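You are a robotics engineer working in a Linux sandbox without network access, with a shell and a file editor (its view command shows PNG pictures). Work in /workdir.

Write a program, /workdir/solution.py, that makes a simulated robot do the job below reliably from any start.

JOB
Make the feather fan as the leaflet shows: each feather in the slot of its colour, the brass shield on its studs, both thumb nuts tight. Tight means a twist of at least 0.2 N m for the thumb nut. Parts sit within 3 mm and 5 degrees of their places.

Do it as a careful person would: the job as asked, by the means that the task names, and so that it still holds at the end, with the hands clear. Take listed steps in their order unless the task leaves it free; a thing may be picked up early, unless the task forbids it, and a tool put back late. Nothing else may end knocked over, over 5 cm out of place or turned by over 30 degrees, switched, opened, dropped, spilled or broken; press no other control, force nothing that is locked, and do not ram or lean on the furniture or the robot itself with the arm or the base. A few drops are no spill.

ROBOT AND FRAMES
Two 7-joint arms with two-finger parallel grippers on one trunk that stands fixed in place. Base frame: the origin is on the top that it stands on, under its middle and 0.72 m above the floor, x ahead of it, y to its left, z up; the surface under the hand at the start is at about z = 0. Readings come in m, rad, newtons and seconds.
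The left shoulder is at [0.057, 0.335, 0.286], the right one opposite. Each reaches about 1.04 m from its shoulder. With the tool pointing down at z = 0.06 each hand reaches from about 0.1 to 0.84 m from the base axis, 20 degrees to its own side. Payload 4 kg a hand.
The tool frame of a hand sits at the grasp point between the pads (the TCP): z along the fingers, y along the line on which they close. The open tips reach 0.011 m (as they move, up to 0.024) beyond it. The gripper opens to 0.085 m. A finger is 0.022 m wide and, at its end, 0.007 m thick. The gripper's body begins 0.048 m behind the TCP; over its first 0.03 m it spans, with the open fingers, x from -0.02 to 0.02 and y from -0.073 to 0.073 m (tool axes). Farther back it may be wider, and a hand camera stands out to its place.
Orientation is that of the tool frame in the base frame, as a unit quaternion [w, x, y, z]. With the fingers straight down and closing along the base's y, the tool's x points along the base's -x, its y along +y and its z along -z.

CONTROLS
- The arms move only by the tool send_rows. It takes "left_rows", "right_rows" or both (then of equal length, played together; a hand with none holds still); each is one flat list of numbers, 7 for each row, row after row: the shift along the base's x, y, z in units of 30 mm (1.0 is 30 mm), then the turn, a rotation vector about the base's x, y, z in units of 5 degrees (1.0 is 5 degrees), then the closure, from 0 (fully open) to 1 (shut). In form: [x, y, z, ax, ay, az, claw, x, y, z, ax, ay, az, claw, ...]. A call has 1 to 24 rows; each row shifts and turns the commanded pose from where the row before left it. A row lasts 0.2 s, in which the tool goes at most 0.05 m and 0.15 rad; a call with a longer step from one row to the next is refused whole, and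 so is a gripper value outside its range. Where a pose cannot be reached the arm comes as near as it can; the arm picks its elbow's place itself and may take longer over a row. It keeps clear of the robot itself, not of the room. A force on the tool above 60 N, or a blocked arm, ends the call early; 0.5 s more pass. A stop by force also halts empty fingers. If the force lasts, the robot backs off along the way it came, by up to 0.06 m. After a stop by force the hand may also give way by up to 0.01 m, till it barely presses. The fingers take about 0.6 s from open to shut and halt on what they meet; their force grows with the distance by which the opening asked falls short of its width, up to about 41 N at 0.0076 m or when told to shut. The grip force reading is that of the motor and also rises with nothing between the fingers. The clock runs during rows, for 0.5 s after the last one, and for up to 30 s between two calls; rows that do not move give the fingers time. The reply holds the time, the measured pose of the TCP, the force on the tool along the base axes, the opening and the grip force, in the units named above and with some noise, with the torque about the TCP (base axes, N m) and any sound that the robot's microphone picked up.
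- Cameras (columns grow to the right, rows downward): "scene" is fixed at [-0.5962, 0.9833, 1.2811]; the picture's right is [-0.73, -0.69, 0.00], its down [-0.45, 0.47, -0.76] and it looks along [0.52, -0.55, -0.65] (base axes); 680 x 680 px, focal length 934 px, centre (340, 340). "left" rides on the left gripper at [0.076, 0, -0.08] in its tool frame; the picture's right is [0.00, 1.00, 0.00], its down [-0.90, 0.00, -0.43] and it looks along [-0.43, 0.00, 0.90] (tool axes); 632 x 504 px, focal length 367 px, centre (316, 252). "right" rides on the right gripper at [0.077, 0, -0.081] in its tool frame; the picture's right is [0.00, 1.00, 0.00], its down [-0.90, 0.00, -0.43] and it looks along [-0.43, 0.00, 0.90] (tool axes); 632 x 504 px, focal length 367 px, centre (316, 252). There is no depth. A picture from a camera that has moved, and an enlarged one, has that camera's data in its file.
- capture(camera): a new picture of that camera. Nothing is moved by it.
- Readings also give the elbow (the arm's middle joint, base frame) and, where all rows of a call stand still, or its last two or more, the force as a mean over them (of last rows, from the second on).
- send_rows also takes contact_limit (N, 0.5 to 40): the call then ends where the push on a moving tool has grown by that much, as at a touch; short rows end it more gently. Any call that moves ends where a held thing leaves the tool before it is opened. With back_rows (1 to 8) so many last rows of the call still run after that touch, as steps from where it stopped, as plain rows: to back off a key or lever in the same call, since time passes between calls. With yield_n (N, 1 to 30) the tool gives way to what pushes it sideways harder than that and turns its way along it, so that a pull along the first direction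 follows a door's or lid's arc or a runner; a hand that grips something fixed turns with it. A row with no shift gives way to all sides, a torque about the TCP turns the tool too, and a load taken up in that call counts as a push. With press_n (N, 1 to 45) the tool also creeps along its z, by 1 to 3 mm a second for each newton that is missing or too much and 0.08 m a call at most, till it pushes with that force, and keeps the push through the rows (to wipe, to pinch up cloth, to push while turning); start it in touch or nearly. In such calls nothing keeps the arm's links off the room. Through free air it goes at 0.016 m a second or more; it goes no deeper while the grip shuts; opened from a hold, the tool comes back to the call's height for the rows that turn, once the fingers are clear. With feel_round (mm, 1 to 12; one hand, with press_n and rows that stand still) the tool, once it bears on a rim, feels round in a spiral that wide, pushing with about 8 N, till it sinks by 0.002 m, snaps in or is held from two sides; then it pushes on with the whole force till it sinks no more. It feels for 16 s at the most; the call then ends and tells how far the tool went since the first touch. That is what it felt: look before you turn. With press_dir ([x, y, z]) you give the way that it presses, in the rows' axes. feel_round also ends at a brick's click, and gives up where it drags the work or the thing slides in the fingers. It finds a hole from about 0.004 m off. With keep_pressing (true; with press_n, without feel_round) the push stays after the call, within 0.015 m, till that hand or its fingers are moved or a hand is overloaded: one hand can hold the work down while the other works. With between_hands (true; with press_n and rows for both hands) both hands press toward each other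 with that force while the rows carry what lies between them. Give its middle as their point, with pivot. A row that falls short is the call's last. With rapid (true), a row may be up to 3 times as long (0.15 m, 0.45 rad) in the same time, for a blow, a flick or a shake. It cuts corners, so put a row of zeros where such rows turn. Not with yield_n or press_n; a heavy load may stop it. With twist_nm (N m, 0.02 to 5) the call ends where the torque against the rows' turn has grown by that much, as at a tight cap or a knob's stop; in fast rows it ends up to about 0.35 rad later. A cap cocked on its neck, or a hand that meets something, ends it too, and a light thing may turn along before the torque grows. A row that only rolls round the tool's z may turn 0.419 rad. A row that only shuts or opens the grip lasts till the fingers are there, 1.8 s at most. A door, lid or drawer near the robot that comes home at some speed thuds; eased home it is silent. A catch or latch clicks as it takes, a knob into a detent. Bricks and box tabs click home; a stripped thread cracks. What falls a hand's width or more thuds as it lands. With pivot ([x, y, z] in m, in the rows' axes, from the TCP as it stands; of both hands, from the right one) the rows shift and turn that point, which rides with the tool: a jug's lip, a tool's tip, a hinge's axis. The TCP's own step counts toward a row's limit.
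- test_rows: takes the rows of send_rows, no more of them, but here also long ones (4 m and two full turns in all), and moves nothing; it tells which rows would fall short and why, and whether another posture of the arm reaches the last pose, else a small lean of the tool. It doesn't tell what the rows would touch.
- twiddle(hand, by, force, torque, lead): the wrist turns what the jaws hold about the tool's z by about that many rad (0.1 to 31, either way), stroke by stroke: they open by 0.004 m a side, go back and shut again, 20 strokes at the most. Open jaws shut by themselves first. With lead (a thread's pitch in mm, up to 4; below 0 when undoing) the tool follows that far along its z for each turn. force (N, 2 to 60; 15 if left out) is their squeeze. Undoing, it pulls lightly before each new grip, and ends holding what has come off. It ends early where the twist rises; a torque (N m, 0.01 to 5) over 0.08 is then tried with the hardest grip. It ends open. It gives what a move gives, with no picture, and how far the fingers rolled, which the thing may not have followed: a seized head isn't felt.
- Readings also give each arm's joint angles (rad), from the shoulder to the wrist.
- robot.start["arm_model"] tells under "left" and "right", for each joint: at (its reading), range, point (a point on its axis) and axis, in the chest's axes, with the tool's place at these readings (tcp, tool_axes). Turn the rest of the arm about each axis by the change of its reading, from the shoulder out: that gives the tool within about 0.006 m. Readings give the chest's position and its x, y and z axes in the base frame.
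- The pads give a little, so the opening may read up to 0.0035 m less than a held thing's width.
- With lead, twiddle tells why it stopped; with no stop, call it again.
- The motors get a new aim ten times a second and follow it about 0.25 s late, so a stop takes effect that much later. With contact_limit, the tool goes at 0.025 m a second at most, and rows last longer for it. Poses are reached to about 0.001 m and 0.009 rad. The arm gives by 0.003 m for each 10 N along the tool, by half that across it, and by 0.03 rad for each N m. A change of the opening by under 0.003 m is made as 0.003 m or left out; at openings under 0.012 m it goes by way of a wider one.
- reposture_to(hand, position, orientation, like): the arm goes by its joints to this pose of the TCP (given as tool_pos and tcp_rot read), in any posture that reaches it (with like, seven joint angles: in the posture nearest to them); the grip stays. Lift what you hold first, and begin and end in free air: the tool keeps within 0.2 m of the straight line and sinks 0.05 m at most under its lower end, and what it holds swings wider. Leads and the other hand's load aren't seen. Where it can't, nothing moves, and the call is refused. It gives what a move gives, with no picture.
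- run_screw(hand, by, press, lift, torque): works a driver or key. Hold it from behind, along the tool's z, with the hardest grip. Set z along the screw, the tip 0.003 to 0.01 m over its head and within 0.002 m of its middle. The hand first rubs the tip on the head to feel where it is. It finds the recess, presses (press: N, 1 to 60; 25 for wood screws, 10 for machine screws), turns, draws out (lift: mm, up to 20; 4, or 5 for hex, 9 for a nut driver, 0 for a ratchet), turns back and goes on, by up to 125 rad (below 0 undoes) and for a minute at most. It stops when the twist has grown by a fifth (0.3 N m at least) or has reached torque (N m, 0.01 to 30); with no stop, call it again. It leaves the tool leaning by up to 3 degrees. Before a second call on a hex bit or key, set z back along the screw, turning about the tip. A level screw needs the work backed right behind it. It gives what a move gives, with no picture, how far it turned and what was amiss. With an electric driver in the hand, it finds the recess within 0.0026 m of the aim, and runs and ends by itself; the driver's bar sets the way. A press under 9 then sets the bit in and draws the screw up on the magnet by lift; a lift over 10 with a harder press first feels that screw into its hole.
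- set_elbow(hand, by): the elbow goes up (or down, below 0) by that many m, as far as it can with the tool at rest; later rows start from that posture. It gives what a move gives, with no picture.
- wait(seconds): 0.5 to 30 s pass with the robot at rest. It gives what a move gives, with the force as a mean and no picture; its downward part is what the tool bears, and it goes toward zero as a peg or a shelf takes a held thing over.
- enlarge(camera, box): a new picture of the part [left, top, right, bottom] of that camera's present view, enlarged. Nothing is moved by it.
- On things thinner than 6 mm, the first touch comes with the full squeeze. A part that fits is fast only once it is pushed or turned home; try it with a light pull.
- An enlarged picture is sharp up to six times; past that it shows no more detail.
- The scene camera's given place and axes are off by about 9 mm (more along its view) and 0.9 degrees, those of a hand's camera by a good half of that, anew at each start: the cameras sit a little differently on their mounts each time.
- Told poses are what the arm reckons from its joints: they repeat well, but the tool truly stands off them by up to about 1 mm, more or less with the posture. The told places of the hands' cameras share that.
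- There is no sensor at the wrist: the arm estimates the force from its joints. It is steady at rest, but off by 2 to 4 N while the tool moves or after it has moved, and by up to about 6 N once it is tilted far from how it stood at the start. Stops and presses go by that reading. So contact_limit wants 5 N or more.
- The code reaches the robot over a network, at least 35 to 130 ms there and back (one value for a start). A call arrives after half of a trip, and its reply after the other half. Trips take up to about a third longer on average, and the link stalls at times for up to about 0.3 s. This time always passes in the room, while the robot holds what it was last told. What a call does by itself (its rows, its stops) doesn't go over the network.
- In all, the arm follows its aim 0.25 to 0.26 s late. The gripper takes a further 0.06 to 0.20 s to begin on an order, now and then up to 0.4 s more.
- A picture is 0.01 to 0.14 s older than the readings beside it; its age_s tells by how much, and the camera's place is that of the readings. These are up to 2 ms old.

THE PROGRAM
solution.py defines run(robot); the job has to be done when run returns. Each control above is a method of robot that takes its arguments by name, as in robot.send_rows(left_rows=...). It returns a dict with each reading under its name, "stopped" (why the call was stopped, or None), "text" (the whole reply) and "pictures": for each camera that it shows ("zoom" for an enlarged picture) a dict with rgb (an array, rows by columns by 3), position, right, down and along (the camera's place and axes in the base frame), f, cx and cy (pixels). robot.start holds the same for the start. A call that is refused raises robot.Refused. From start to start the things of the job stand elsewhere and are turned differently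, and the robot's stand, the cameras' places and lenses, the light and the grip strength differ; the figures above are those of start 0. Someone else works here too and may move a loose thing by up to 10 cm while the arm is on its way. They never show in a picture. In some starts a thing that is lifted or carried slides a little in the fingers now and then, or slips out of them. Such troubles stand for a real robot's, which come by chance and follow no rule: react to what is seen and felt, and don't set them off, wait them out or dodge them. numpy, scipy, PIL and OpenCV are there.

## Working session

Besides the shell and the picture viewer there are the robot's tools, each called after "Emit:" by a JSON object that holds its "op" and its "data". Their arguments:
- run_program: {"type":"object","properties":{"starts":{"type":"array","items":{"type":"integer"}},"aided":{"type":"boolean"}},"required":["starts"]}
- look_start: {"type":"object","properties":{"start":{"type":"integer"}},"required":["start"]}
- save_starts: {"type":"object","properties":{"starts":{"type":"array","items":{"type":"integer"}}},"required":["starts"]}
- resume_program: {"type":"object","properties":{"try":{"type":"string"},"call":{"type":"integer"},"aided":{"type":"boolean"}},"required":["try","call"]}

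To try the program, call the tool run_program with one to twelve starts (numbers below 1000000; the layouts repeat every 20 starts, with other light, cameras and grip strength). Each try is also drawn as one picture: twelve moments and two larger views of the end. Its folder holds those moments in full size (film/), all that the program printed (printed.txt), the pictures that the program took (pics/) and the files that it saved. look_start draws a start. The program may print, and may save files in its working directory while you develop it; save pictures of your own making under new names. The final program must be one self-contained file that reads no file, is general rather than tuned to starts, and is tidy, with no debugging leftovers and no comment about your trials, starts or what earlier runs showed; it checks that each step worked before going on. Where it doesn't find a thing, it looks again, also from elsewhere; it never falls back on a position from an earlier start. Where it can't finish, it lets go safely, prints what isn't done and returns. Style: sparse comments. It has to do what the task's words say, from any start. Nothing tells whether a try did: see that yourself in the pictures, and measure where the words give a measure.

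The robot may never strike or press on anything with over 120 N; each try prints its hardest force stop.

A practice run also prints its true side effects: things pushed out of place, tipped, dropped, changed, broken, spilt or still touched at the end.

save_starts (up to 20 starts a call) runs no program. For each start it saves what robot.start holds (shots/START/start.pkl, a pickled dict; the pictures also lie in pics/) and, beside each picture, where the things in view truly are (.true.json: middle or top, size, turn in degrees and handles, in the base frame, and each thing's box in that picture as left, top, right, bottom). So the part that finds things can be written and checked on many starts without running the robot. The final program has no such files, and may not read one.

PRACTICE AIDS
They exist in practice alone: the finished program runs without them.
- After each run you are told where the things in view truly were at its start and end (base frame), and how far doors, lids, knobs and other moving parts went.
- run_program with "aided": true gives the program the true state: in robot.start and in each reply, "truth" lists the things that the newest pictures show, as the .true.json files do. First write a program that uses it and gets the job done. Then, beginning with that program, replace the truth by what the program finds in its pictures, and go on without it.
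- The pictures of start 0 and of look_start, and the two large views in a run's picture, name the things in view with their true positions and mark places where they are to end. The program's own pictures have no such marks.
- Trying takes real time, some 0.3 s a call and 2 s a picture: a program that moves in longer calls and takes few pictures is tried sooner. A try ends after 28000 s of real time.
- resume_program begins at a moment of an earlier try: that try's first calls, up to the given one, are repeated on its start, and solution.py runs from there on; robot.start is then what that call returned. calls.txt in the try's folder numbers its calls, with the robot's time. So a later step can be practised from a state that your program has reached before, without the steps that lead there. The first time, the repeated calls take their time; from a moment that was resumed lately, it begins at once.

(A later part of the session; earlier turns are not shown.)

```bash
cd /workdir; cat dev/k1.py
```

```text
from functools import cache
from heapq import heappop, heappush
from itertools import count, product

import cv2
import numpy as np
from scipy.ndimage import gaussian_filter1d
from scipy.optimize import least_squares
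from scipy.sparse.csgraph import shortest_path
from scipy.spatial import ConvexHull
from scipy.spatial.transform import Rotation as Rot

HANDS = ('left', 'right')
OTHER = {'left': 'right', 'right': 'left'}
SIDE = {'left': 1, 'right': -1}
X, Y, Z = np.eye(3)
inv = np.linalg.inv
norm = np.linalg.norm


class Failed(Exception):
    pass


# ---- geometry

def unit(v):
    return v / norm(v, axis=-1, keepdims=True)


def frame(R=np.eye(3), p=(0, 0, 0)):
    T = np.eye(4)
    T[:3, :3], T[:3, 3] = R, p
    return T


def shift(x=0., y=0., z=0.):
    return frame(p=(x, y, z))


def turn(axis, deg):
    return frame(Rot.from_rotvec(np.radians(deg) * axis).as_matrix())


def nudge(v):
    return frame(Rot.from_rotvec(v[3:6]).as_matrix(), v[:3])


def apply(T, points):
    return np.asarray(points) @ T[:3, :3].T + T[:3, 3]


def pointing(heading, tilt):
    """Tool leaning by tilt from the vertical, its fingers toward heading, its camera underneath."""
    return turn(Z, heading) @ turn(Y, 180 - tilt)


def balls(points, radius):
    points = np.reshape(points, (-1, 3))
    return np.c_[points, np.broadcast_to(radius, len(points))]


def rod(a, b, radius, n):
    return balls(np.linspace(a, b, n), radius)


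def slab(xs, ys, top, radius):
    axes = [np.linspace(a + radius, b - radius, int((b - a) / radius / 1.4) + 1) for a, b in (xs, ys)]
    return balls(np.stack(np.meshgrid(*axes, top - radius), -1), radius)


def placed(T, shape):
    return np.c_[apply(T, shape[:, :3]), shape[:, 3]]


def ball_gap(centres, radii, shape):
    flat = centres.reshape(-1, 3)
    square = (flat ** 2).sum(1)[:, None] + (shape[:, :3] ** 2).sum(1) - 2 * flat @ shape[:, :3].T
    gap = (np.sqrt(np.maximum(square, 0)) - shape[:, 3]).min(1)
    return (gap.reshape(centres.shape[:2]) - radii).min(1)


# ---- the robot's body

MAST = np.vstack([rod((0, 0, .03), (0, 0, .09), .055, 2), rod((-.07, 0, .1), (.09, 0, .1), .035, 6),
                  rod((0, 0, .09), (-.144, 0, .715), .028, 20), rod((-.144, 0, .715), (-.14, 0, .87), .035, 5),
                  rod((-.14, 0, .87), (0, 0, .83), .07, 4)])
LINK_RADII = np.repeat([.05, .052, .048, .045], [6, 12, 10, 4])
HAND_BALLS = np.array([[0, 0, -.02, .07], [.02, 0, -.08, .09], [.02, 0, -.14, .09]])
CAMERA = frame(np.c_[Y, unit(np.array([-.9, 0, -.43])), unit(np.array([-.43, 0, .9]))], (.076, 0, -.08))


def fingertip(opening):
    return np.sqrt(.0575 ** 2 - (opening / 2 - .0055) ** 2) - .033


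def hand_boxes(opening):
    h, tip = opening / 2, fingertip(opening)
    finger = [(.011, h, h + .0065, tip - .006, tip),
              (.011, h, h + .013, tip - .0375, tip - .006),
              (.0135, h, h + .022, tip - .046, tip - .0375),
              (.0195, max(0, h - .012), h + .032, tip - .064, tip - .046),
              (.0195, 0, max(.052, h + .031), tip - .078, tip - .064),
              (.0195, 0, max(.063, h + .028), -.095, tip - .078)]
    boxes = [(-x, x, *sorted((s * a, s * b)), c, d) for x, a, b, c, d in finger for s in (-1, 1)]
    boxes += [(-.0375, .0375, -.0425, .0425, -.15, -.075), (-.055, -.03, -.02, .02, -.125, -.083),
              (.03, .1, -.047, .047, -.125, -.078), (-.045, .085, -.05, .05, -.185, -.125)]
    return np.reshape(boxes, (-1, 3, 2))


def hand_gap(T, opening, shape):
    """Least distance between the hand, at each of the poses T, and a set of balls."""
    boxes = hand_boxes(opening)
    middle, half = boxes.mean(2), np.diff(boxes)[..., 0] / 2
    T = np.reshape(T, (-1, 4, 4))
    local = (shape[:, :3] - T[:, None, :3, 3]) @ T[:, :3, :3]
    i, j = np.nonzero((np.abs(local - [.02, 0, -.08]) - shape[:, 3:] < [.11, .105, .135]).all(2))
    d = np.abs(local[i, j, None] - middle) - half
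    d = norm(np.maximum(d, 0), axis=2) + np.minimum(d.max(2), 0)
    gap = (T[:, 2, :3] @ middle.T - np.abs(T[:, 2, :3]) @ half.T).min(1) + T[:, 2, 3] - BOARD
    np.minimum.at(gap, i, d.min(1) - shape[j, 3])
    return np.minimum(gap, .03)


class Arm:
    """Kinematics of one arm, for many postures at once."""

    def __init__(self, start, hand):
        model, chest = start['arm_model'][hand], np.array(start['chest position'])
        self.at, self.axis = np.array(model['at']), unit(np.array(model['axis']))
        self.low, self.high = np.array(model['range']).T
        self.point = np.array(model['point']) + chest
        self.tool = frame(Rot.from_matrix(np.array(model['tool_axes']).T).as_matrix(), model['tcp'] + chest)
        self.cross = np.array([np.cross(np.eye(3), a) for a in self.axis])
        self.seeds = np.random.default_rng(0).uniform(self.low, self.high, (96, 7)) * [1, .5, 1, 1, 1, .8, 1]

    def forward(self, q):
        d = (np.atleast_2d(q) - self.at)[..., None, None]
        turns = np.eye(3) + np.sin(d) * self.cross + (1 - np.cos(d)) * (self.cross @ self.cross)
        T = np.tile(np.eye(4), (len(d), 1, 1))
        points, axes = np.empty((2, len(d), 7, 3))
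        R, t = T[:, :3, :3], T[:, :3, 3]
        for i in range(7):
            points[:, i], axes[:, i] = R @ self.point[i] + t, R @ self.axis[i]
            R = R @ turns[:, i]
            t = points[:, i] - R @ self.point[i]
        T[:, :3, :3], T[:, :3, 3] = R, t
        T = T @ self.tool
        return T, points, np.concatenate([np.cross(axes, T[:, None, :3, 3] - points), .3 * axes], 2)

    def inverse(self, goal, q, steps=20):
        q = np.array(np.atleast_2d(q), float)
        for _ in range(steps):
            T, _, J = self.forward(q)
            spin = Rot.from_matrix(goal[:3, :3] @ T[:, :3, :3].transpose(0, 2, 1)).as_rotvec()
            error = np.c_[goal[:3, 3] - T[:, :3, 3], .3 * spin]
            good = norm(error, axis=1) < 1e-4
            if good.all():
                break
            dq = (J @ np.linalg.solve(J.transpose(0, 2, 1) @ J + 1e-4 * np.eye(6), error[..., None]))[..., 0]
            q += dq * np.minimum(1, .6 / (np.abs(dq).max(1, keepdims=True) + 1e-9))
        return q, good

    def ease(self, q):
        """1 where every joint is far enough from its stops for the arm to follow rows calmly."""
        slack = np.minimum(q - self.low, self.high - q)
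        return (slack / [.4, .4, .4, .12, .4, .3, .4]).min(-1)

    def links(self, q):
        T, points, _ = self.forward(q)
        shoulder, elbow, wrist = points[:, 1], points[:, 3], points[:, 5]
        flange = T[:, :3, 3] - .19 * T[:, :3, 2]
        spans = [(shoulder * [1, 1, 0], shoulder, 6), (shoulder, elbow, 12), (elbow, wrist, 10), (wrist, flange, 4)]
        return T, np.concatenate([np.linspace(a, b, n + 1, axis=1)[:, 1:] for a, b, n in spans], 1)


class Rig:
    """Both arms, with what they hold and what stands around them."""

    def __init__(self, robot):
        self.robot, self.state = robot, robot.start
        self.arms = {h: Arm(robot.start, h) for h in HANDS}
        self.claw = {h: float(np.clip(1 - self.opening(h) / .085, 0, 1)) for h in HANDS}
        self.load = dict.fromkeys(HANDS)
        self.random = np.random.default_rng(0)

    def joints(self, hand):
        return np.array(self.state[hand + '_joint angles'])

    def pose(self, hand):
        w, x, y, z = self.state[hand + '_tcp_rot']
        return frame(Rot.from_quat([x, y, z, w]).as_matrix(), self.state[hand + '_tool_pos'])

    def opening(self, hand):
        return self.state[hand + '_opening']

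    def body(self, hand, q):
        T, links = self.arms[hand].links(q)
        return np.vstack([balls(links[0], LINK_RADII), [[*links[0, 5], .065]], placed(T[0], HAND_BALLS)])

    def link_gap(self, links, world):
        links, radii = links[:, 8:], LINK_RADII[8:]
        room = np.minimum(links - [-.35, -.9, 0], [.9, .9, 1.4] - links).min(2) - radii
        return np.minimum(ball_gap(links, radii, world), room.min(1)) - .01

    def postures(self, hand, path, world):
        """Postures at the first pose of a path, and for each a mark: 1 if it follows the path with ease."""
        arm = self.arms[hand]
        spans = [norm(apply(T, [0, 0, -.31]) - arm.point[1]) for T in path]
        if min(spans) < .245 or max(spans) > .73:
            return np.zeros((0, 7)), np.zeros(0)
        q, good = arm.inverse(path[0], np.vstack([arm.seeds, self.joints(hand)]))
        q = (q + np.pi) % (2 * np.pi) - np.pi
        q = first = q[good & (arm.ease(q) > .1)]
        mark = np.ones(len(q))
        for T in path if len(q) else ():
            q, good = arm.inverse(T, q, 8)
            agility = np.linalg.svd(arm.forward(q)[2], compute_uv=False)[:, -1]
            gap = self.link_gap(arm.links(q)[1], world)
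            mark = np.min([mark, good, arm.ease(q), agility / .06, gap / .015], 0)
        return first, mark

    def route(self, hand, goal, world):
        """Postures that lead to the goal on straight lines of the joints."""
        arm, start, load = self.arms[hand], self.joints(hand), self.load[hand]
        world = np.vstack([world, self.body(OTHER[hand], self.joints(OTHER[hand]))])
        column = self.body(hand, start)[:12]

        def gaps(q):
            T, links = arm.links(q)
            near = np.vstack([world, column[:6]])
            gap = np.minimum(hand_gap(T, self.opening(hand), near), self.link_gap(links, world))
            if load is not None:
                held = load[:, :3] @ T[:, :3, :3].transpose(0, 2, 1) + T[:, None, :3, 3]
                gap = np.min([gap, ball_gap(held, load[:, 3], near), (held[..., 2] - load[:, 3]).min(1) - BOARD], 0)
            return gap, T[:, :3, 3]

        end_gaps, ends = gaps([start, goal])

        def free(q):
            gap, p = gaps(q)
            need = (end_gaps - .003 + .1 * norm(p[:, None] - ends, axis=2)).min(1)
            return gap > np.minimum(need, .022), p

        def passable(a, b):
            n = int(np.abs(b - a) @ [.7, .7, .5, .5, .35, .35, .1] / .02) + 3
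            for count in (7, n):
                ok, p = free(np.linspace(a, b, count))
                line = np.linspace(p[0], p[-1], count)
                if not ok.all() or norm(p - line, axis=1).max() > .15 or p[:, 2].min() < line[:, 2].min() - .04:
                    return False
            return True

        if passable(start, goal):
            return [goal]
        raised = [arm.inverse(shift(z=z) @ arm.forward(q)[0][0], q)[0][0] for q in (start, goal) for z in (.06, .12, .2)]
        for spread in (.25, .5, .9):
            a, b = np.array(raised)[self.random.integers(0, 3, (2, 120)) + [[0], [3]]]
            via = np.vstack([raised, a + self.random.random((120, 1)) * (b - a) + self.random.normal(0, spread, a.shape)])
            via = via[arm.ease(via) > .1]
            nodes = np.vstack([start, goal, via[free(via)[0]]])
            cost = np.abs(nodes[:, None] - nodes).max(2) + .3 * norm(nodes[:, None] - nodes, axis=2) + .3
            tested = set()
            for _ in range(150):
                before = shortest_path(cost, indices=0, return_predecessors=True)[1]
                if before[1] < 0:
                    break
                way = [1]
                while way[0]:
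                    way.insert(0, before[way[0]])
                for edge in zip(way, way[1:]):
                    if edge not in tested and not passable(*nodes[list(edge)]):
                        cost[edge] = cost[edge[::-1]] = 0
                        break
                    tested.add(edge)
                else:
                    return nodes[way[1:]]
        return None

    def travel(self, hand, path, world):
        """Brings the tool to the first pose of a path, in a posture that suits all of it."""
        arm = self.arms[hand]
        q, mark = self.postures(hand, path, np.vstack([world, self.body(OTHER[hand], self.joints(OTHER[hand]))]))
        q, mark = q[mark > 0], mark[mark > 0]
        if len(q):
            elbow = arm.forward(q)[1][:, 3, 2]
            merit = 3 * mark + 2 * elbow - .25 * np.abs(q - self.joints(hand)).max(1) - .1 * np.abs(q[:, [0, 2]]).sum(1)
            q = q[np.argsort(-merit)[:4]]
        for goal in q:
            route = self.route(hand, goal, world)
            if route is not None and all(self.reposture(hand, via) for via in route):
                return
        raise Failed(f'the {hand} arm finds no way to {np.round(path[0][:3, 3], 2)}')

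    def reposture(self, hand, q):
        T = self.arms[hand].forward(q)[0][0]
        x, y, z, w = Rot.from_matrix(T[:3, :3]).as_quat().tolist()
        try:
            self.state = self.robot.reposture_to(hand=hand, position=T[:3, 3].tolist(), orientation=[w, x, y, z],
                                                 like=q.tolist())
        except self.robot.Refused as refusal:
            debug('refused', refusal, self.joints(hand), q.round(2))
            return False
        return norm(self.pose(hand)[:3, 3] - T[:3, 3]) < .01

    def send(self, hand, rows, **options):
        for i in range(0, len(rows), 24):
            flat = [float(v) for row in rows[i:i + 24] for v in (*row, self.claw[hand])]
            self.state = self.robot.send_rows(**{hand + '_rows': flat}, **options)
            if self.state['stopped']:
                return False
        return True

    def glide(self, hand, *poses, step=.015, **options):
        """Straight lines through the poses; False if the move was stopped."""
        rows, here = [], self.pose(hand)
        for T in poses:
            move, spin = T[:3, 3] - here[:3, 3], Rot.from_matrix(T[:3, :3] @ here[:3, :3].T).as_rotvec()
            n = int(max(norm(move) / step, norm(spin) / .12)) + 1
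            rows += [np.r_[move / .03, spin / np.radians(5)] / n] * n
            here = T
        return self.send(hand, rows, **options)

    def grip(self, hand, opening):
        self.claw[hand] = float(np.clip(1 - opening / .085, 0, 1))
        self.send(hand, [np.zeros(6)])
        return self.opening(hand)
```

```bash
cd /workdir; cat dev/w1.py dev/j0.py
```

```text
# ---- the parts, in metres; a feather's frame lies where its tang enters a slot, z along the quill

BOARD, RACK, MARBLE = .009, .0315, .031
ARCH_AXIS, ARCH_RADIUS, TANG = .007, .074, .0205
ROWS = ((.0492, {-40: 'red', -24: 'green', -8: 'brown', 8: 'brown', 24: 'green', 40: 'red'}),
        (.0192, {-32: 'yellow', -16: 'blue', 0: 'white', 16: 'blue', 32: 'yellow'}))
LENGTH = dict(red=.1545, green=.1545, brown=.1545, yellow=.1095, blue=.1095, white=.1095)
STUDS, STUD_TOP = np.array([[-.038, -.068, MARBLE], [-.038, .068, MARBLE]]), .047


def on_arch(x, angle, radius=ARCH_RADIUS):
    return shift(x, 0, ARCH_AXIS) @ turn(X, -angle) @ shift(z=radius)


def feather_shape(colour):
    length = LENGTH[colour]
    parts = [rod((0, 0, .008), (0, 0, .023), .006, 4)]
    for z in np.arange(.03, length, .006):
        half = min(.017, .006 + .031 * (z - .028) / (length - .028), .008 + .6 * (length - z)) - .0015
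        parts.append(rod((0, -half, z), (0, half, z), .0015, 5))
    return np.vstack(parts)


FEATHER = {colour: feather_shape(colour) for colour in LENGTH}
RACK_SHAPE = slab((-.012, .012), (-.032, .032), 0, .006)
FOOT_SHAPE = np.vstack([slab((-.065, .065), (-.12, .12), MARBLE, .008)]
                       + [placed(on_arch(0, a), rod((.014, 0, -.006), (.054, 0, -.006), .006, 6)) for a in range(-70, 71, 7)]
                       + [rod(s, s + .013 * Z, .003, 4) for s in STUDS])
SHIELD_SHAPE = np.vstack([slab((-.02, .032), (-.082, .082), .003, .0045), rod((0, 0, .005), (0, 0, .012), .009, 2)]
                         + [placed(turn(X, a), rod((.0305, 0, .02), (.0305, 0, .045), .003, 5)) for a in range(-90, 91, 12)])
NUT_SHAPE = balls([[.0065 * np.cos(a), .0065 * np.sin(a), -.0065] for a in np.arange(6) * np.pi / 3], .0065)


def feather_grasp(heading, tilt):
    """The tool in a feather's frame: the pads hold the collar and pass under the vane."""
    return shift(z=.025) @ pointing(heading, tilt) @ shift(.011, 0, -.014)


GRASP_OPENING, RELEASE_OPENING = .02, .0155
GRASPS = [(heading, tilt) for headings, tilts in (((-15, 15, 165, 195), (30, 25, 35, 22)),
                                                  ((-105, -75, 75, 105), (35, 30, 42)),
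                                                  ((-45, 45, 135, 225), (35, 40, 45)))
          for tilt in tilts for heading in headings]


def feather_path(seat, grasp):
    """Tool poses: standing off, over the slot, in the slot, and drawn back from the collar."""
    return [seat @ shift(z=.035) @ grasp @ shift(z=-.055), seat @ shift(z=TANG + .005) @ grasp, seat @ grasp,
            seat @ grasp @ shift(z=-.028)]


class Socket:
    """A slot of the arch (with its colour and angle) or a hole in a rack."""

    def __init__(self, pose, colour=None, angle=0, holds=None):
        self.pose, self.colour, self.angle, self.holds = pose, colour, angle, holds

    def feather_pose(self):
        sag = 3.4 * np.sign(self.angle)
        return self.pose @ shift(z=-.01) @ turn(X, -sag) @ shift(z=.01)


# ---- the order of the moves

class Planner:
    """Finds which feather goes where next, with which hand and grasp. The feathers keep the way they face;
    one that no hand can carry straight to its slot rests in an empty rack hole and is taken anew."""

    def __init__(self, rig, fixed, parked):
        self.rig, self.parked, self.large = rig, parked, fixed[fixed[:, 3] > .02]
        self.fixed = np.vstack([fixed] + [rig.body(h, parked[h])[:6] for h in HANDS])
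        self.gap, self.reach = cache(self.gap), cache(self.reach)

    def gap(self, socket, grasp, opening, other, colour):
        off, over, home, back = feather_path(socket.pose, feather_grasp(*grasp))
        if other is None:
            world = self.fixed
        elif other is socket:
            vane = placed(socket.pose, FEATHER[colour][FEATHER[colour][:, 2] > .04])
            return hand_gap(home, .0116, vane)[0] + .001
        elif norm(other.pose[:3, 3] - socket.pose[:3, 3]) > .25:
            return 1
        else:
            world = placed(other.feather_pose(), FEATHER[colour])
        return min(hand_gap([home, back, off], opening, world).min(),
                   hand_gap([over, (over + home) / 2], .012, world).min())

    def reach(self, socket, grasp, hand):
        world = np.vstack([self.large, self.rig.body(OTHER[hand], self.parked[OTHER[hand]])])
        return self.rig.postures(hand, feather_path(socket.pose, feather_grasp(*grasp)), world)[1].max(initial=0)

    def best_grasp(self, source, target, filled):
        others = [(None, None)] + [(s, c) for s, c in filled.items() if s is not source]
        best = np.inf, None
        for rank, grasp in enumerate(GRASPS):
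            if rank * .01 > best[0]:
                break
            gap = self.gap(source, grasp, 0, source, filled[source])
            for socket, opening in ((source, GRASP_OPENING), (target, RELEASE_OPENING)):
                for other, colour in others:
                    if gap > -.002:
                        gap = min(gap, self.gap(socket, grasp, opening, other, colour))
            for hand in HANDS:
                mark = min(1, (gap + .002) / .004)
                for socket in (source, target):
                    if mark > 0:
                        mark = min(mark, self.reach(socket, grasp, hand))
                if mark > 0:
                    best = min(best, (rank * .01 + 8 * (1 - mark) ** 2, (hand, grasp)))
        return best

    def plan(self, holes, row, slots):
        order = count()
        heap, seen = [(0, 0, 0, {s: s.holds for s in holes + slots if s.holds}, [], ())], set()
        while heap:
            guess, _, cost, filled, moves, legs = heappop(heap)
            if len(legs) > 1:
                source, target = legs[:2]
                extra, way = self.best_grasp(source, target, filled)
                if way:
                    filled = {target if s is source else s: colour for s, colour in filled.items()}
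                    heappush(heap, (guess + extra, -next(order), cost + extra, filled, moves + [legs[:2] + way], legs[1:]))
            elif frozenset(filled.items()) not in seen:
                seen.add(frozenset(filled.items()))
                empty = [s for s in row if s not in filled]
                if not empty:
                    return moves
                for source, slot in product(holes, empty):
                    if filled.get(source) == slot.colour:
                        for legs in [(source, slot)] + [(source, rest, slot) for rest in holes if rest not in filled]:
                            paid = cost + len(legs) - 1
                            heappush(heap, (paid + 1.1 * len(empty), -next(order), paid, filled, moves, legs))
        raise Failed('no way to bring the remaining feathers to their slots')
```

```bash
cd /workdir; cat dev/v1.py dev/v2.py
```

```text
# ---- seeing

BINS = 121
# hue, its tolerance, and the least saturation
PAINTS = dict(red=(3, 11, .4), brown=(26, 6, .5), brass=(42, 8, .35), yellow=(52, 7, .35), green=(128, 22, .35),
              blue=(220, 20, .3), wood=(33, 8, .2))


def likeness(rgb, paint):
    hsv = cv2.cvtColor(np.float32(rgb).reshape(1, -1, 3), cv2.COLOR_RGB2HSV).reshape(rgb.shape)
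    hue, saturation, value = np.moveaxis(hsv, -1, 0)
    if paint == 'dark':
        return np.clip(1.6 - 7 * value, 0, 1)
    if paint in ('white', 'grey'):
        return np.clip(1.8 - 6 * saturation, 0, 1) * np.clip(6 * value - .6, 0, 1)
    middle, tolerance, least = PAINTS[paint]
    off = ((hue - middle + 180) % 360 - 180) / tolerance
    return np.exp(-off ** 4) * np.clip(.5 + 4 * (saturation - least), 0, 1)


def colour_cast(rgb):
    pixels = rgb[::4, ::4].reshape(-1, 3).astype(float)
    tint = np.log(pixels[(pixels.min(1) > 30) & (pixels.max(1) < 250)])
    tint -= tint.mean(1, keepdims=True)
    grey = np.zeros(3)
    for reach in (.3, .2, .12, .08, .06, .06):
        grey = np.median(tint[norm(tint - grey, axis=1) < reach], 0)
    return np.exp(grey)


class Solid:
    """A convex piece of a part, or a flat mark on it that is seen from the side it faces."""

    def __init__(self, points, paint=None, facing=None):
        self.points, self.paint, self.facing = np.reshape(points, (-1, 3)), paint, facing
        self.planes = None if facing is not None else np.unique(ConvexHull(self.points).equations.round(7), axis=0)

    def hides(self, eye, points):
        height = self.planes[:, :3] @ eye + self.planes[:, 3] + .0002
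        slope = (points - eye) @ self.planes[:, :3].T
        cross = -height / np.where(np.abs(slope) < 1e-12, 1e-12, slope)
        return np.where(slope < 0, cross, 0).max(1) < np.where(slope >= 0, cross, 1).min(1)


def lathe(*profile):
    return np.array([[r * np.cos(a), r * np.sin(a), z] for r, z in profile for a in np.arange(24) * np.pi / 12])


def box(xs, ys, zs):
    return np.array(list(product(xs, ys, zs)))


def mark(T, points, paint):
    return Solid(apply(T, points), paint, T[:3, 2])


def facets(points, paint):
    """A convex solid as its flat faces, so that the creases between them count as edges."""
    return [Solid(points[np.abs(points @ plane[:3] + plane[3]) < 1e-6], paint, plane[:3]) for plane in Solid(points).planes]


class Picture:
    def __init__(self, data, mount, cast):
        self.rgb = cv2.GaussianBlur(np.float32(data['rgb'] / cast / 255), None, .7)
        self.told = frame(Rot.from_matrix(np.c_[data['right'], data['down'], data['along']]).as_matrix(), data['position'])
        self.pose, self.f, self.centre = self.told @ mount, data['f'], np.array([data['cx'], data['cy']]) - .5
        self.clear = np.pad(np.ones(np.array(self.rgb.shape[:2]) - 6, np.uint8), 3)
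        self.maps = {}

    def hide(self, solids, pose):
        for solid in solids:
            points = apply(pose, solid.points)
            if apply(inv(self.pose), points)[:, 2].min() > .005:
                cv2.fillConvexPoly(self.clear, cv2.convexHull(np.int32(self.project(points).round())), 0)
        return self

    def map(self, paint):
        if paint not in self.maps:
            like = likeness(self.rgb, paint)
            if paint == 'white':
                value = self.rgb.mean(2)
                around = cv2.medianBlur(np.uint8(200 * value), 2 * int(self.f / 9) + 1) / 200
                like = like * np.clip(4 * (value / (around + .02) - 1), 0, 1)
            self.maps[paint] = cv2.GaussianBlur(np.float32(like), None, 1.2) * self.clear
        return self.maps[paint]

    def pixels(self, points):
        u, v = np.moveaxis(self.project(points) + .5, -1, 0)
        return np.clip(v, 0, self.clear.shape[0] - 1).astype(int), np.clip(u, 0, self.clear.shape[1] - 1).astype(int)

    def project(self, points):
        local = (points - self.pose[:3, 3]) @ self.pose[:3, :3]
        return self.f * local[..., :2] / np.maximum(local[..., 2:], 1e-3) + self.centre

    def outline(self, solids, pose):
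        """Points on the visible edges of the solids, their outward normals in the picture, and their solids."""
        eye, found = apply(inv(pose), self.pose[:3, 3]), []
        for index, solid in enumerate(solids):
            if solid.facing is None or unit(eye - solid.points.mean(0)) @ solid.facing > .15:
                pixels = self.project(apply(pose, solid.points))
                hull = cv2.convexHull(np.float32(pixels), returnPoints=False)[:, 0]
                hull = np.r_[hull, hull[0]]
                sides = np.diff(pixels[hull], axis=0)
                way = np.r_[0, np.cumsum(norm(sides, axis=1))]
                n = int(np.clip(way[-1] / 7, 10, 80))
                spots = (np.arange(n) + .5) / n * way[-1]
                points = np.stack([np.interp(spots, way, axis) for axis in solid.points[hull].T], 1)
                normals = unit(sides[np.searchsorted(way, spots) - 1]) @ [[0, -1], [1, 0]]
                found.append(np.c_[points, normals, np.full(n, index)])
        found = np.vstack(found + [np.zeros((0, 6))])
        points = apply(pose, found[:, :3])
        seen = self.clear[self.pixels(points)] > 0
        for index, solid in enumerate(solids):
            if solid.facing is None:
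                seen &= ~solid.hides(eye, found[:, :3]) | (found[:, 5] == index)
        return points[seen], found[seen, 3:5], found[seen, 5].astype(int)

    def edges(self, points, normals, reach, paints):
        """How much like the edge of a thing of that paint each place across the outline looks."""
        across = normals[:, None] * (reach[:, None] * np.linspace(-1, 1, BINS))[..., None]
        line = np.float32(self.project(points)[:, None] + across)
        along = np.float32(normals[:, None, ::-1] * [-1, 1])
        rgb = sum(cv2.remap(self.rgb, line + k * along, None, cv2.INTER_LINEAR, borderMode=cv2.BORDER_REPLICATE)
                  for k in (-3, -1.5, 0, 1.5, 3)) / 5
        smooth = gaussian_filter1d(rgb, 3, axis=1, mode='nearest')
        step = 8 * norm(gaussian_filter1d(rgb, 3, axis=1, order=1, mode='nearest'), axis=2) / (smooth.mean(2) + .15)
        step /= step.max(1, keepdims=True) + .06
        inside = smooth[:, np.maximum(np.arange(BINS) - 9, 0)]
        for paint in set(paints) - {None}:
            step[paints == paint] *= .3 + .7 * likeness(inside[paints == paint], paint)
        return step


def align(pictures, solids, pose, spread, pivot=None, trust=.3):
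    """Fits a part's outline to the pictures. spread tells how far it may be off, along and about the axes of
    the pivot, in mm and degrees. Gives its pose and, for each solid, the share of its outline that was seen."""
    pivot = pose if pivot is None else pivot
    spread = np.array(spread) * np.repeat([.001, np.pi / 180], 3)
    moved = lambda change: pivot @ nudge(change * spread) @ inv(pivot) @ pose
    paints, random = np.array([solid.paint for solid in solids]), np.random.default_rng(0)
    mean, scatter = np.zeros(6), np.eye(6)
    for _ in range(4):
        here, tables, slopes, owners = moved(mean), [], [], []
        for picture in pictures:
            points, normals, owner = picture.outline(solids, here)
            if len(points):
                steps = [picture.project(apply(moved(mean + d) @ inv(here), points)) for d in .01 * np.eye(6)]
                slope = ((np.array(steps) - picture.project(points)) * normals).sum(2).T * 100
                reach = np.maximum(3 * np.sqrt(((slope @ scatter) * slope).sum(1)), 9)
                tables.append(picture.edges(points, normals, reach, paints[owner]))
                slopes.append(slope / reach[:, None] * (BINS // 2))
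                owners.append(owner)
        if not tables:
            return pose, np.zeros(len(solids))
        table, slope, owner, origin = np.pad(np.vstack(tables), ((0, 0), (1, 1))), np.vstack(slopes), np.hstack(owners), mean
        rows = np.arange(len(table))
        read = lambda change: table[rows, np.clip((change - origin) @ slope.T + BINS / 2 + 1, 0, BINS + 1).astype(int)]
        wide = scatter
        for n in (3000, 600, 400, 300, 300):
            trials = np.vstack([mean, random.multivariate_normal(mean, scatter, n)])
            score = trust * read(trials).sum(1) - (trials ** 2).sum(1) / 2
            best = trials[np.argsort(-score)[:30]]
            mean, scatter = best[:15].mean(0), 1.5 * np.cov(best.T) + .02 * scatter
        scatter = 2 * scatter + .06 * wide
    seen = np.bincount(owner, read(mean), len(solids)) / (np.bincount(owner, minlength=len(solids)) + 2)
    return moved(mean), seen


def share(pictures, points, paint):
    """How much of the paint the pictures show at each set of points."""
    pixels = [picture.pixels(points) for picture in pictures]
    shown = sum(picture.map(paint)[at].mean(-1) for picture, at in zip(pictures, pixels))
    return shown / np.maximum(sum(picture.clear[at].mean(-1) for picture, at in zip(pictures, pixels)), min(len(pictures), 1.5))


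def rate(pictures, probes, poses):
    """probes: (points, paint, weight) with the paint that a part shows there, or for a weight below 0 does not."""
    scores = []
    for T in np.array_split(np.float32(poses), len(poses) // 20000 + 1):
        scores.append(sum(weight * share(pictures, points @ T[:, :3, :3].transpose(0, 2, 1) + T[:, None, :3, 3], paint)
                          for points, paint, weight in probes))
    return np.hstack(scores)


def spots(pictures, paint, area, heights, n, pitch=.003):
    """The n points of a grid over the area (its lowest and highest corner) that show the paint best."""
    grid = np.stack(np.meshgrid(*[np.arange(a, b, pitch) for a, b in zip(*area)], heights), -1).reshape(-1, 1, 3)
    return grid[np.argsort(-share(pictures, np.float32(grid), paint))[:n], 0]


def spread_out(places, turns, anchor):
    """Poses that have each of the turns and bring the anchor to each of the places."""
    poses = np.tile(np.array(turns), (len(places), 1, 1, 1))
    poses[..., :3, 3] = places[:, None] - poses[..., :3, :3] @ anchor
    return poses.reshape(-1, 4, 4)


def search(pictures, probes, poses, spread, n):
    """The n best places for a part, with their scores, starting from many poses."""
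    random, found = np.random.default_rng(0), []
    spread, middle = np.array(spread) * np.repeat([.001, np.pi / 180], 3), probes[0][0].mean(0)
    poses = poses[np.argsort(-rate(pictures, probes, poses))]
    while len(poses) and len(found) < 3 * n:
        best = poses[0]
        apart = [norm((poses - best)[:, :3] @ np.r_[point, 1], axis=1) for point in probes[0][0][[0, -1]]]
        poses = poses[np.maximum(*apart) > .02]
        for scale in .8 ** np.arange(8):
            change = random.normal(0, scale * spread, (200, 6)) * (np.arange(200) > 0)[:, None]
            trials = np.tile(np.eye(4), (200, 1, 1))
            trials[:, :3, :3] = Rot.from_rotvec(change[:, 3:]).as_matrix()
            trials[:, :3, 3] = change[:, :3] + middle - trials[:, :3, :3] @ middle
            scores = rate(pictures, probes, best @ trials)
            best = best @ trials[scores.argmax()]
        found.append((scores.max(), best))
    return sorted(found, key=lambda entry: -entry[0])[:n]


# ---- how the parts look

def fingers(opening):
    return [Solid(box(*b)) for b in hand_boxes(opening)[:10] + [-.0007, .0007]]


def ring(radius, z=0., n=8):
    return lathe((radius, z))[::24 // n]


def vane_edge(colour, margin=0.):
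    t, half = np.array([(0, 2.5), (.25, 10), (.4, 14), (.55, 16.2), (.67, 16.6), (.8, 15), (.9, 12), (.97, 8), (1, 3)]).T
    return np.array([[0, side * (h / 1000 + margin), z] for side in (-1, 1)
                     for h, z in zip(half, .028 + t * (LENGTH[colour] - .028))])


def feather_probes(colour):
    edge, outside = vane_edge(colour), vane_edge(colour, .006)
    collar = np.linspace((0, 0, .007), (0, 0, .022), 3)
    return [(np.vstack([collar[:1], edge[[1, 10, 2, 11, 3, 12, 4, 13, 6, 15]] * [1, .55, 1]]), colour, .6), (collar, colour, .4),
            (np.r_[outside[1:8:2], outside[10:17:2], [[0, 0, LENGTH[colour] + .007]]], colour, -.5),
            (np.r_[ring(.012, .012, 4), ring(.012, .03, 4)][1::2], colour, -.3), (-collar[:2], 'white', .2)]


DOTS = [mark(on_arch(x - .007, angle, .0752), lathe((.0032, 0)), colour) for x, row in ROWS for angle, colour in row.items()]
DOT_CENTRES = np.array([dot.points.mean(0) for dot in DOTS])
MOUTH = box((-.0032, .0032), (-.0042, .0042), [0])
ARCH_MARKS = DOTS + [mark(on_arch(x, angle), MOUTH, 'dark') for x, row in ROWS for angle in row]
FOOT_PROBES = [(np.array([m.points.mean(0) for m in ARCH_MARKS if m.paint == paint]), paint, weight)
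               for paint, weight in dict(green=.2, blue=.2, yellow=.2, red=.2, dark=.2).items()]
FOOT_PROBES += [(points + [.014, 0, 0], paint, -weight) for points, paint, weight in FOOT_PROBES]
HOLE_MARKS = [mark(np.eye(4), MOUTH, None), mark(np.eye(4), box((-.012, .012), (-.022, .022), [0]), 'wood')]

TANG_FACES = facets(np.vstack([box((-.00253, .00253), (-.00353, .00353), (.0039 - TANG, .003)),
                               box((-.0011, .0011), (-.0019, .0019), [-TANG])]), 'grey')
COLLAR = {c: Solid(lathe((.004, .0024), (.006, .0045), (.006, .0255), (.0028, .03)), c) for c in LENGTH}
VANE = {c: Solid(np.vstack([vane_edge(c) + side * .0004 * X for side in (-1, 1)]), c) for c in LENGTH}

SHIELD_LOOK = [Solid(box((-.0197, .032), (-.082, .082), (0, .0025)), 'brass'),
               Solid([[x, .0463 * np.cos(a), .0026 + .0463 * np.sin(a)] for x in (.029, .032)
                      for a in np.linspace(0, np.pi, 17)], 'brass'),
               Solid(lathe((.009, .009), (.009, .019), (.0063, .022)), 'brass')]
SHIELD_LOOK += [mark(shift(-.006, y, .0025), lathe((.0037, 0)), None) for y in STUDS[:, 1]]
SHIELD_PROBES = [(box((-.015, .005, .024), (-.077, -.04, .04, .077), [.0025]), 'brass', 1),
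                 (box([-.026], (-.07, -.03, .03, .07), [0]), 'brass', -.3), (box([.039], (-.07, .07), [0]), 'brass', -.2),
                 (box((-.01, .02), (-.089, .089), [0]), 'brass', -.3), (box([-.006], STUDS[:, 1], [.002]), 'brass', -.2)]
NUT_LOOK = [Solid(lathe((.0123, 0), (.0128, -.001), (.0128, -.008), (.0123, -.009)), 'brass'),
            mark(np.eye(4), lathe((.0123, 0)), 'brass'), mark(np.eye(4), lathe((.0033, 0)), 'dark')]
NUT_PROBES = [(ring(.008), 'brass', .7), (np.zeros((1, 3)), 'dark', .3), (ring(.021, -.004), 'brass', -.6)]
YAWS = [turn(Z, a) for a in range(0, 360, 4)]


def find_foot(pictures, area):
    green = FOOT_PROBES[0][0][0]
    poses = spread_out(spots(pictures, 'green', area, [green[2]], 1500, .002), YAWS, green)
    return search(pictures, FOOT_PROBES, poses, (1.5, 1.5, 0, 0, 0, 2), 1)[0]


def find_standing(pictures, area, colour):
    probes = [(np.linspace((0, 0, .008), (0, 0, .024), 3), colour, .7), (ring(.0095), 'wood', .3), (ring(.012, .02), colour, -.4)]
    poses = spread_out(spots(pictures, colour, area, [RACK + .018], 3000, .002), [np.eye(4)], .018 * Z)
    return search(pictures, probes, poses, (1, 1, 0, 0, 0, 0), 4)


def find_shield(pictures, area, heights):
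    poses = spread_out(spots(pictures, 'brass', area, heights, 1500, .005), YAWS, np.array([0, .04, .0025]))
    return search(pictures, SHIELD_PROBES, poses, (3, 3, 1, 1, 1, 2), 3)


def find_nuts(pictures, area, heights):
    poses = spread_out(spots(pictures, 'brass', area, heights, 8000, .002), [np.eye(4)], .008 * X)
    return search(pictures, NUT_PROBES, poses, (1, 1, 0, 0, 0, 0), 4)
```

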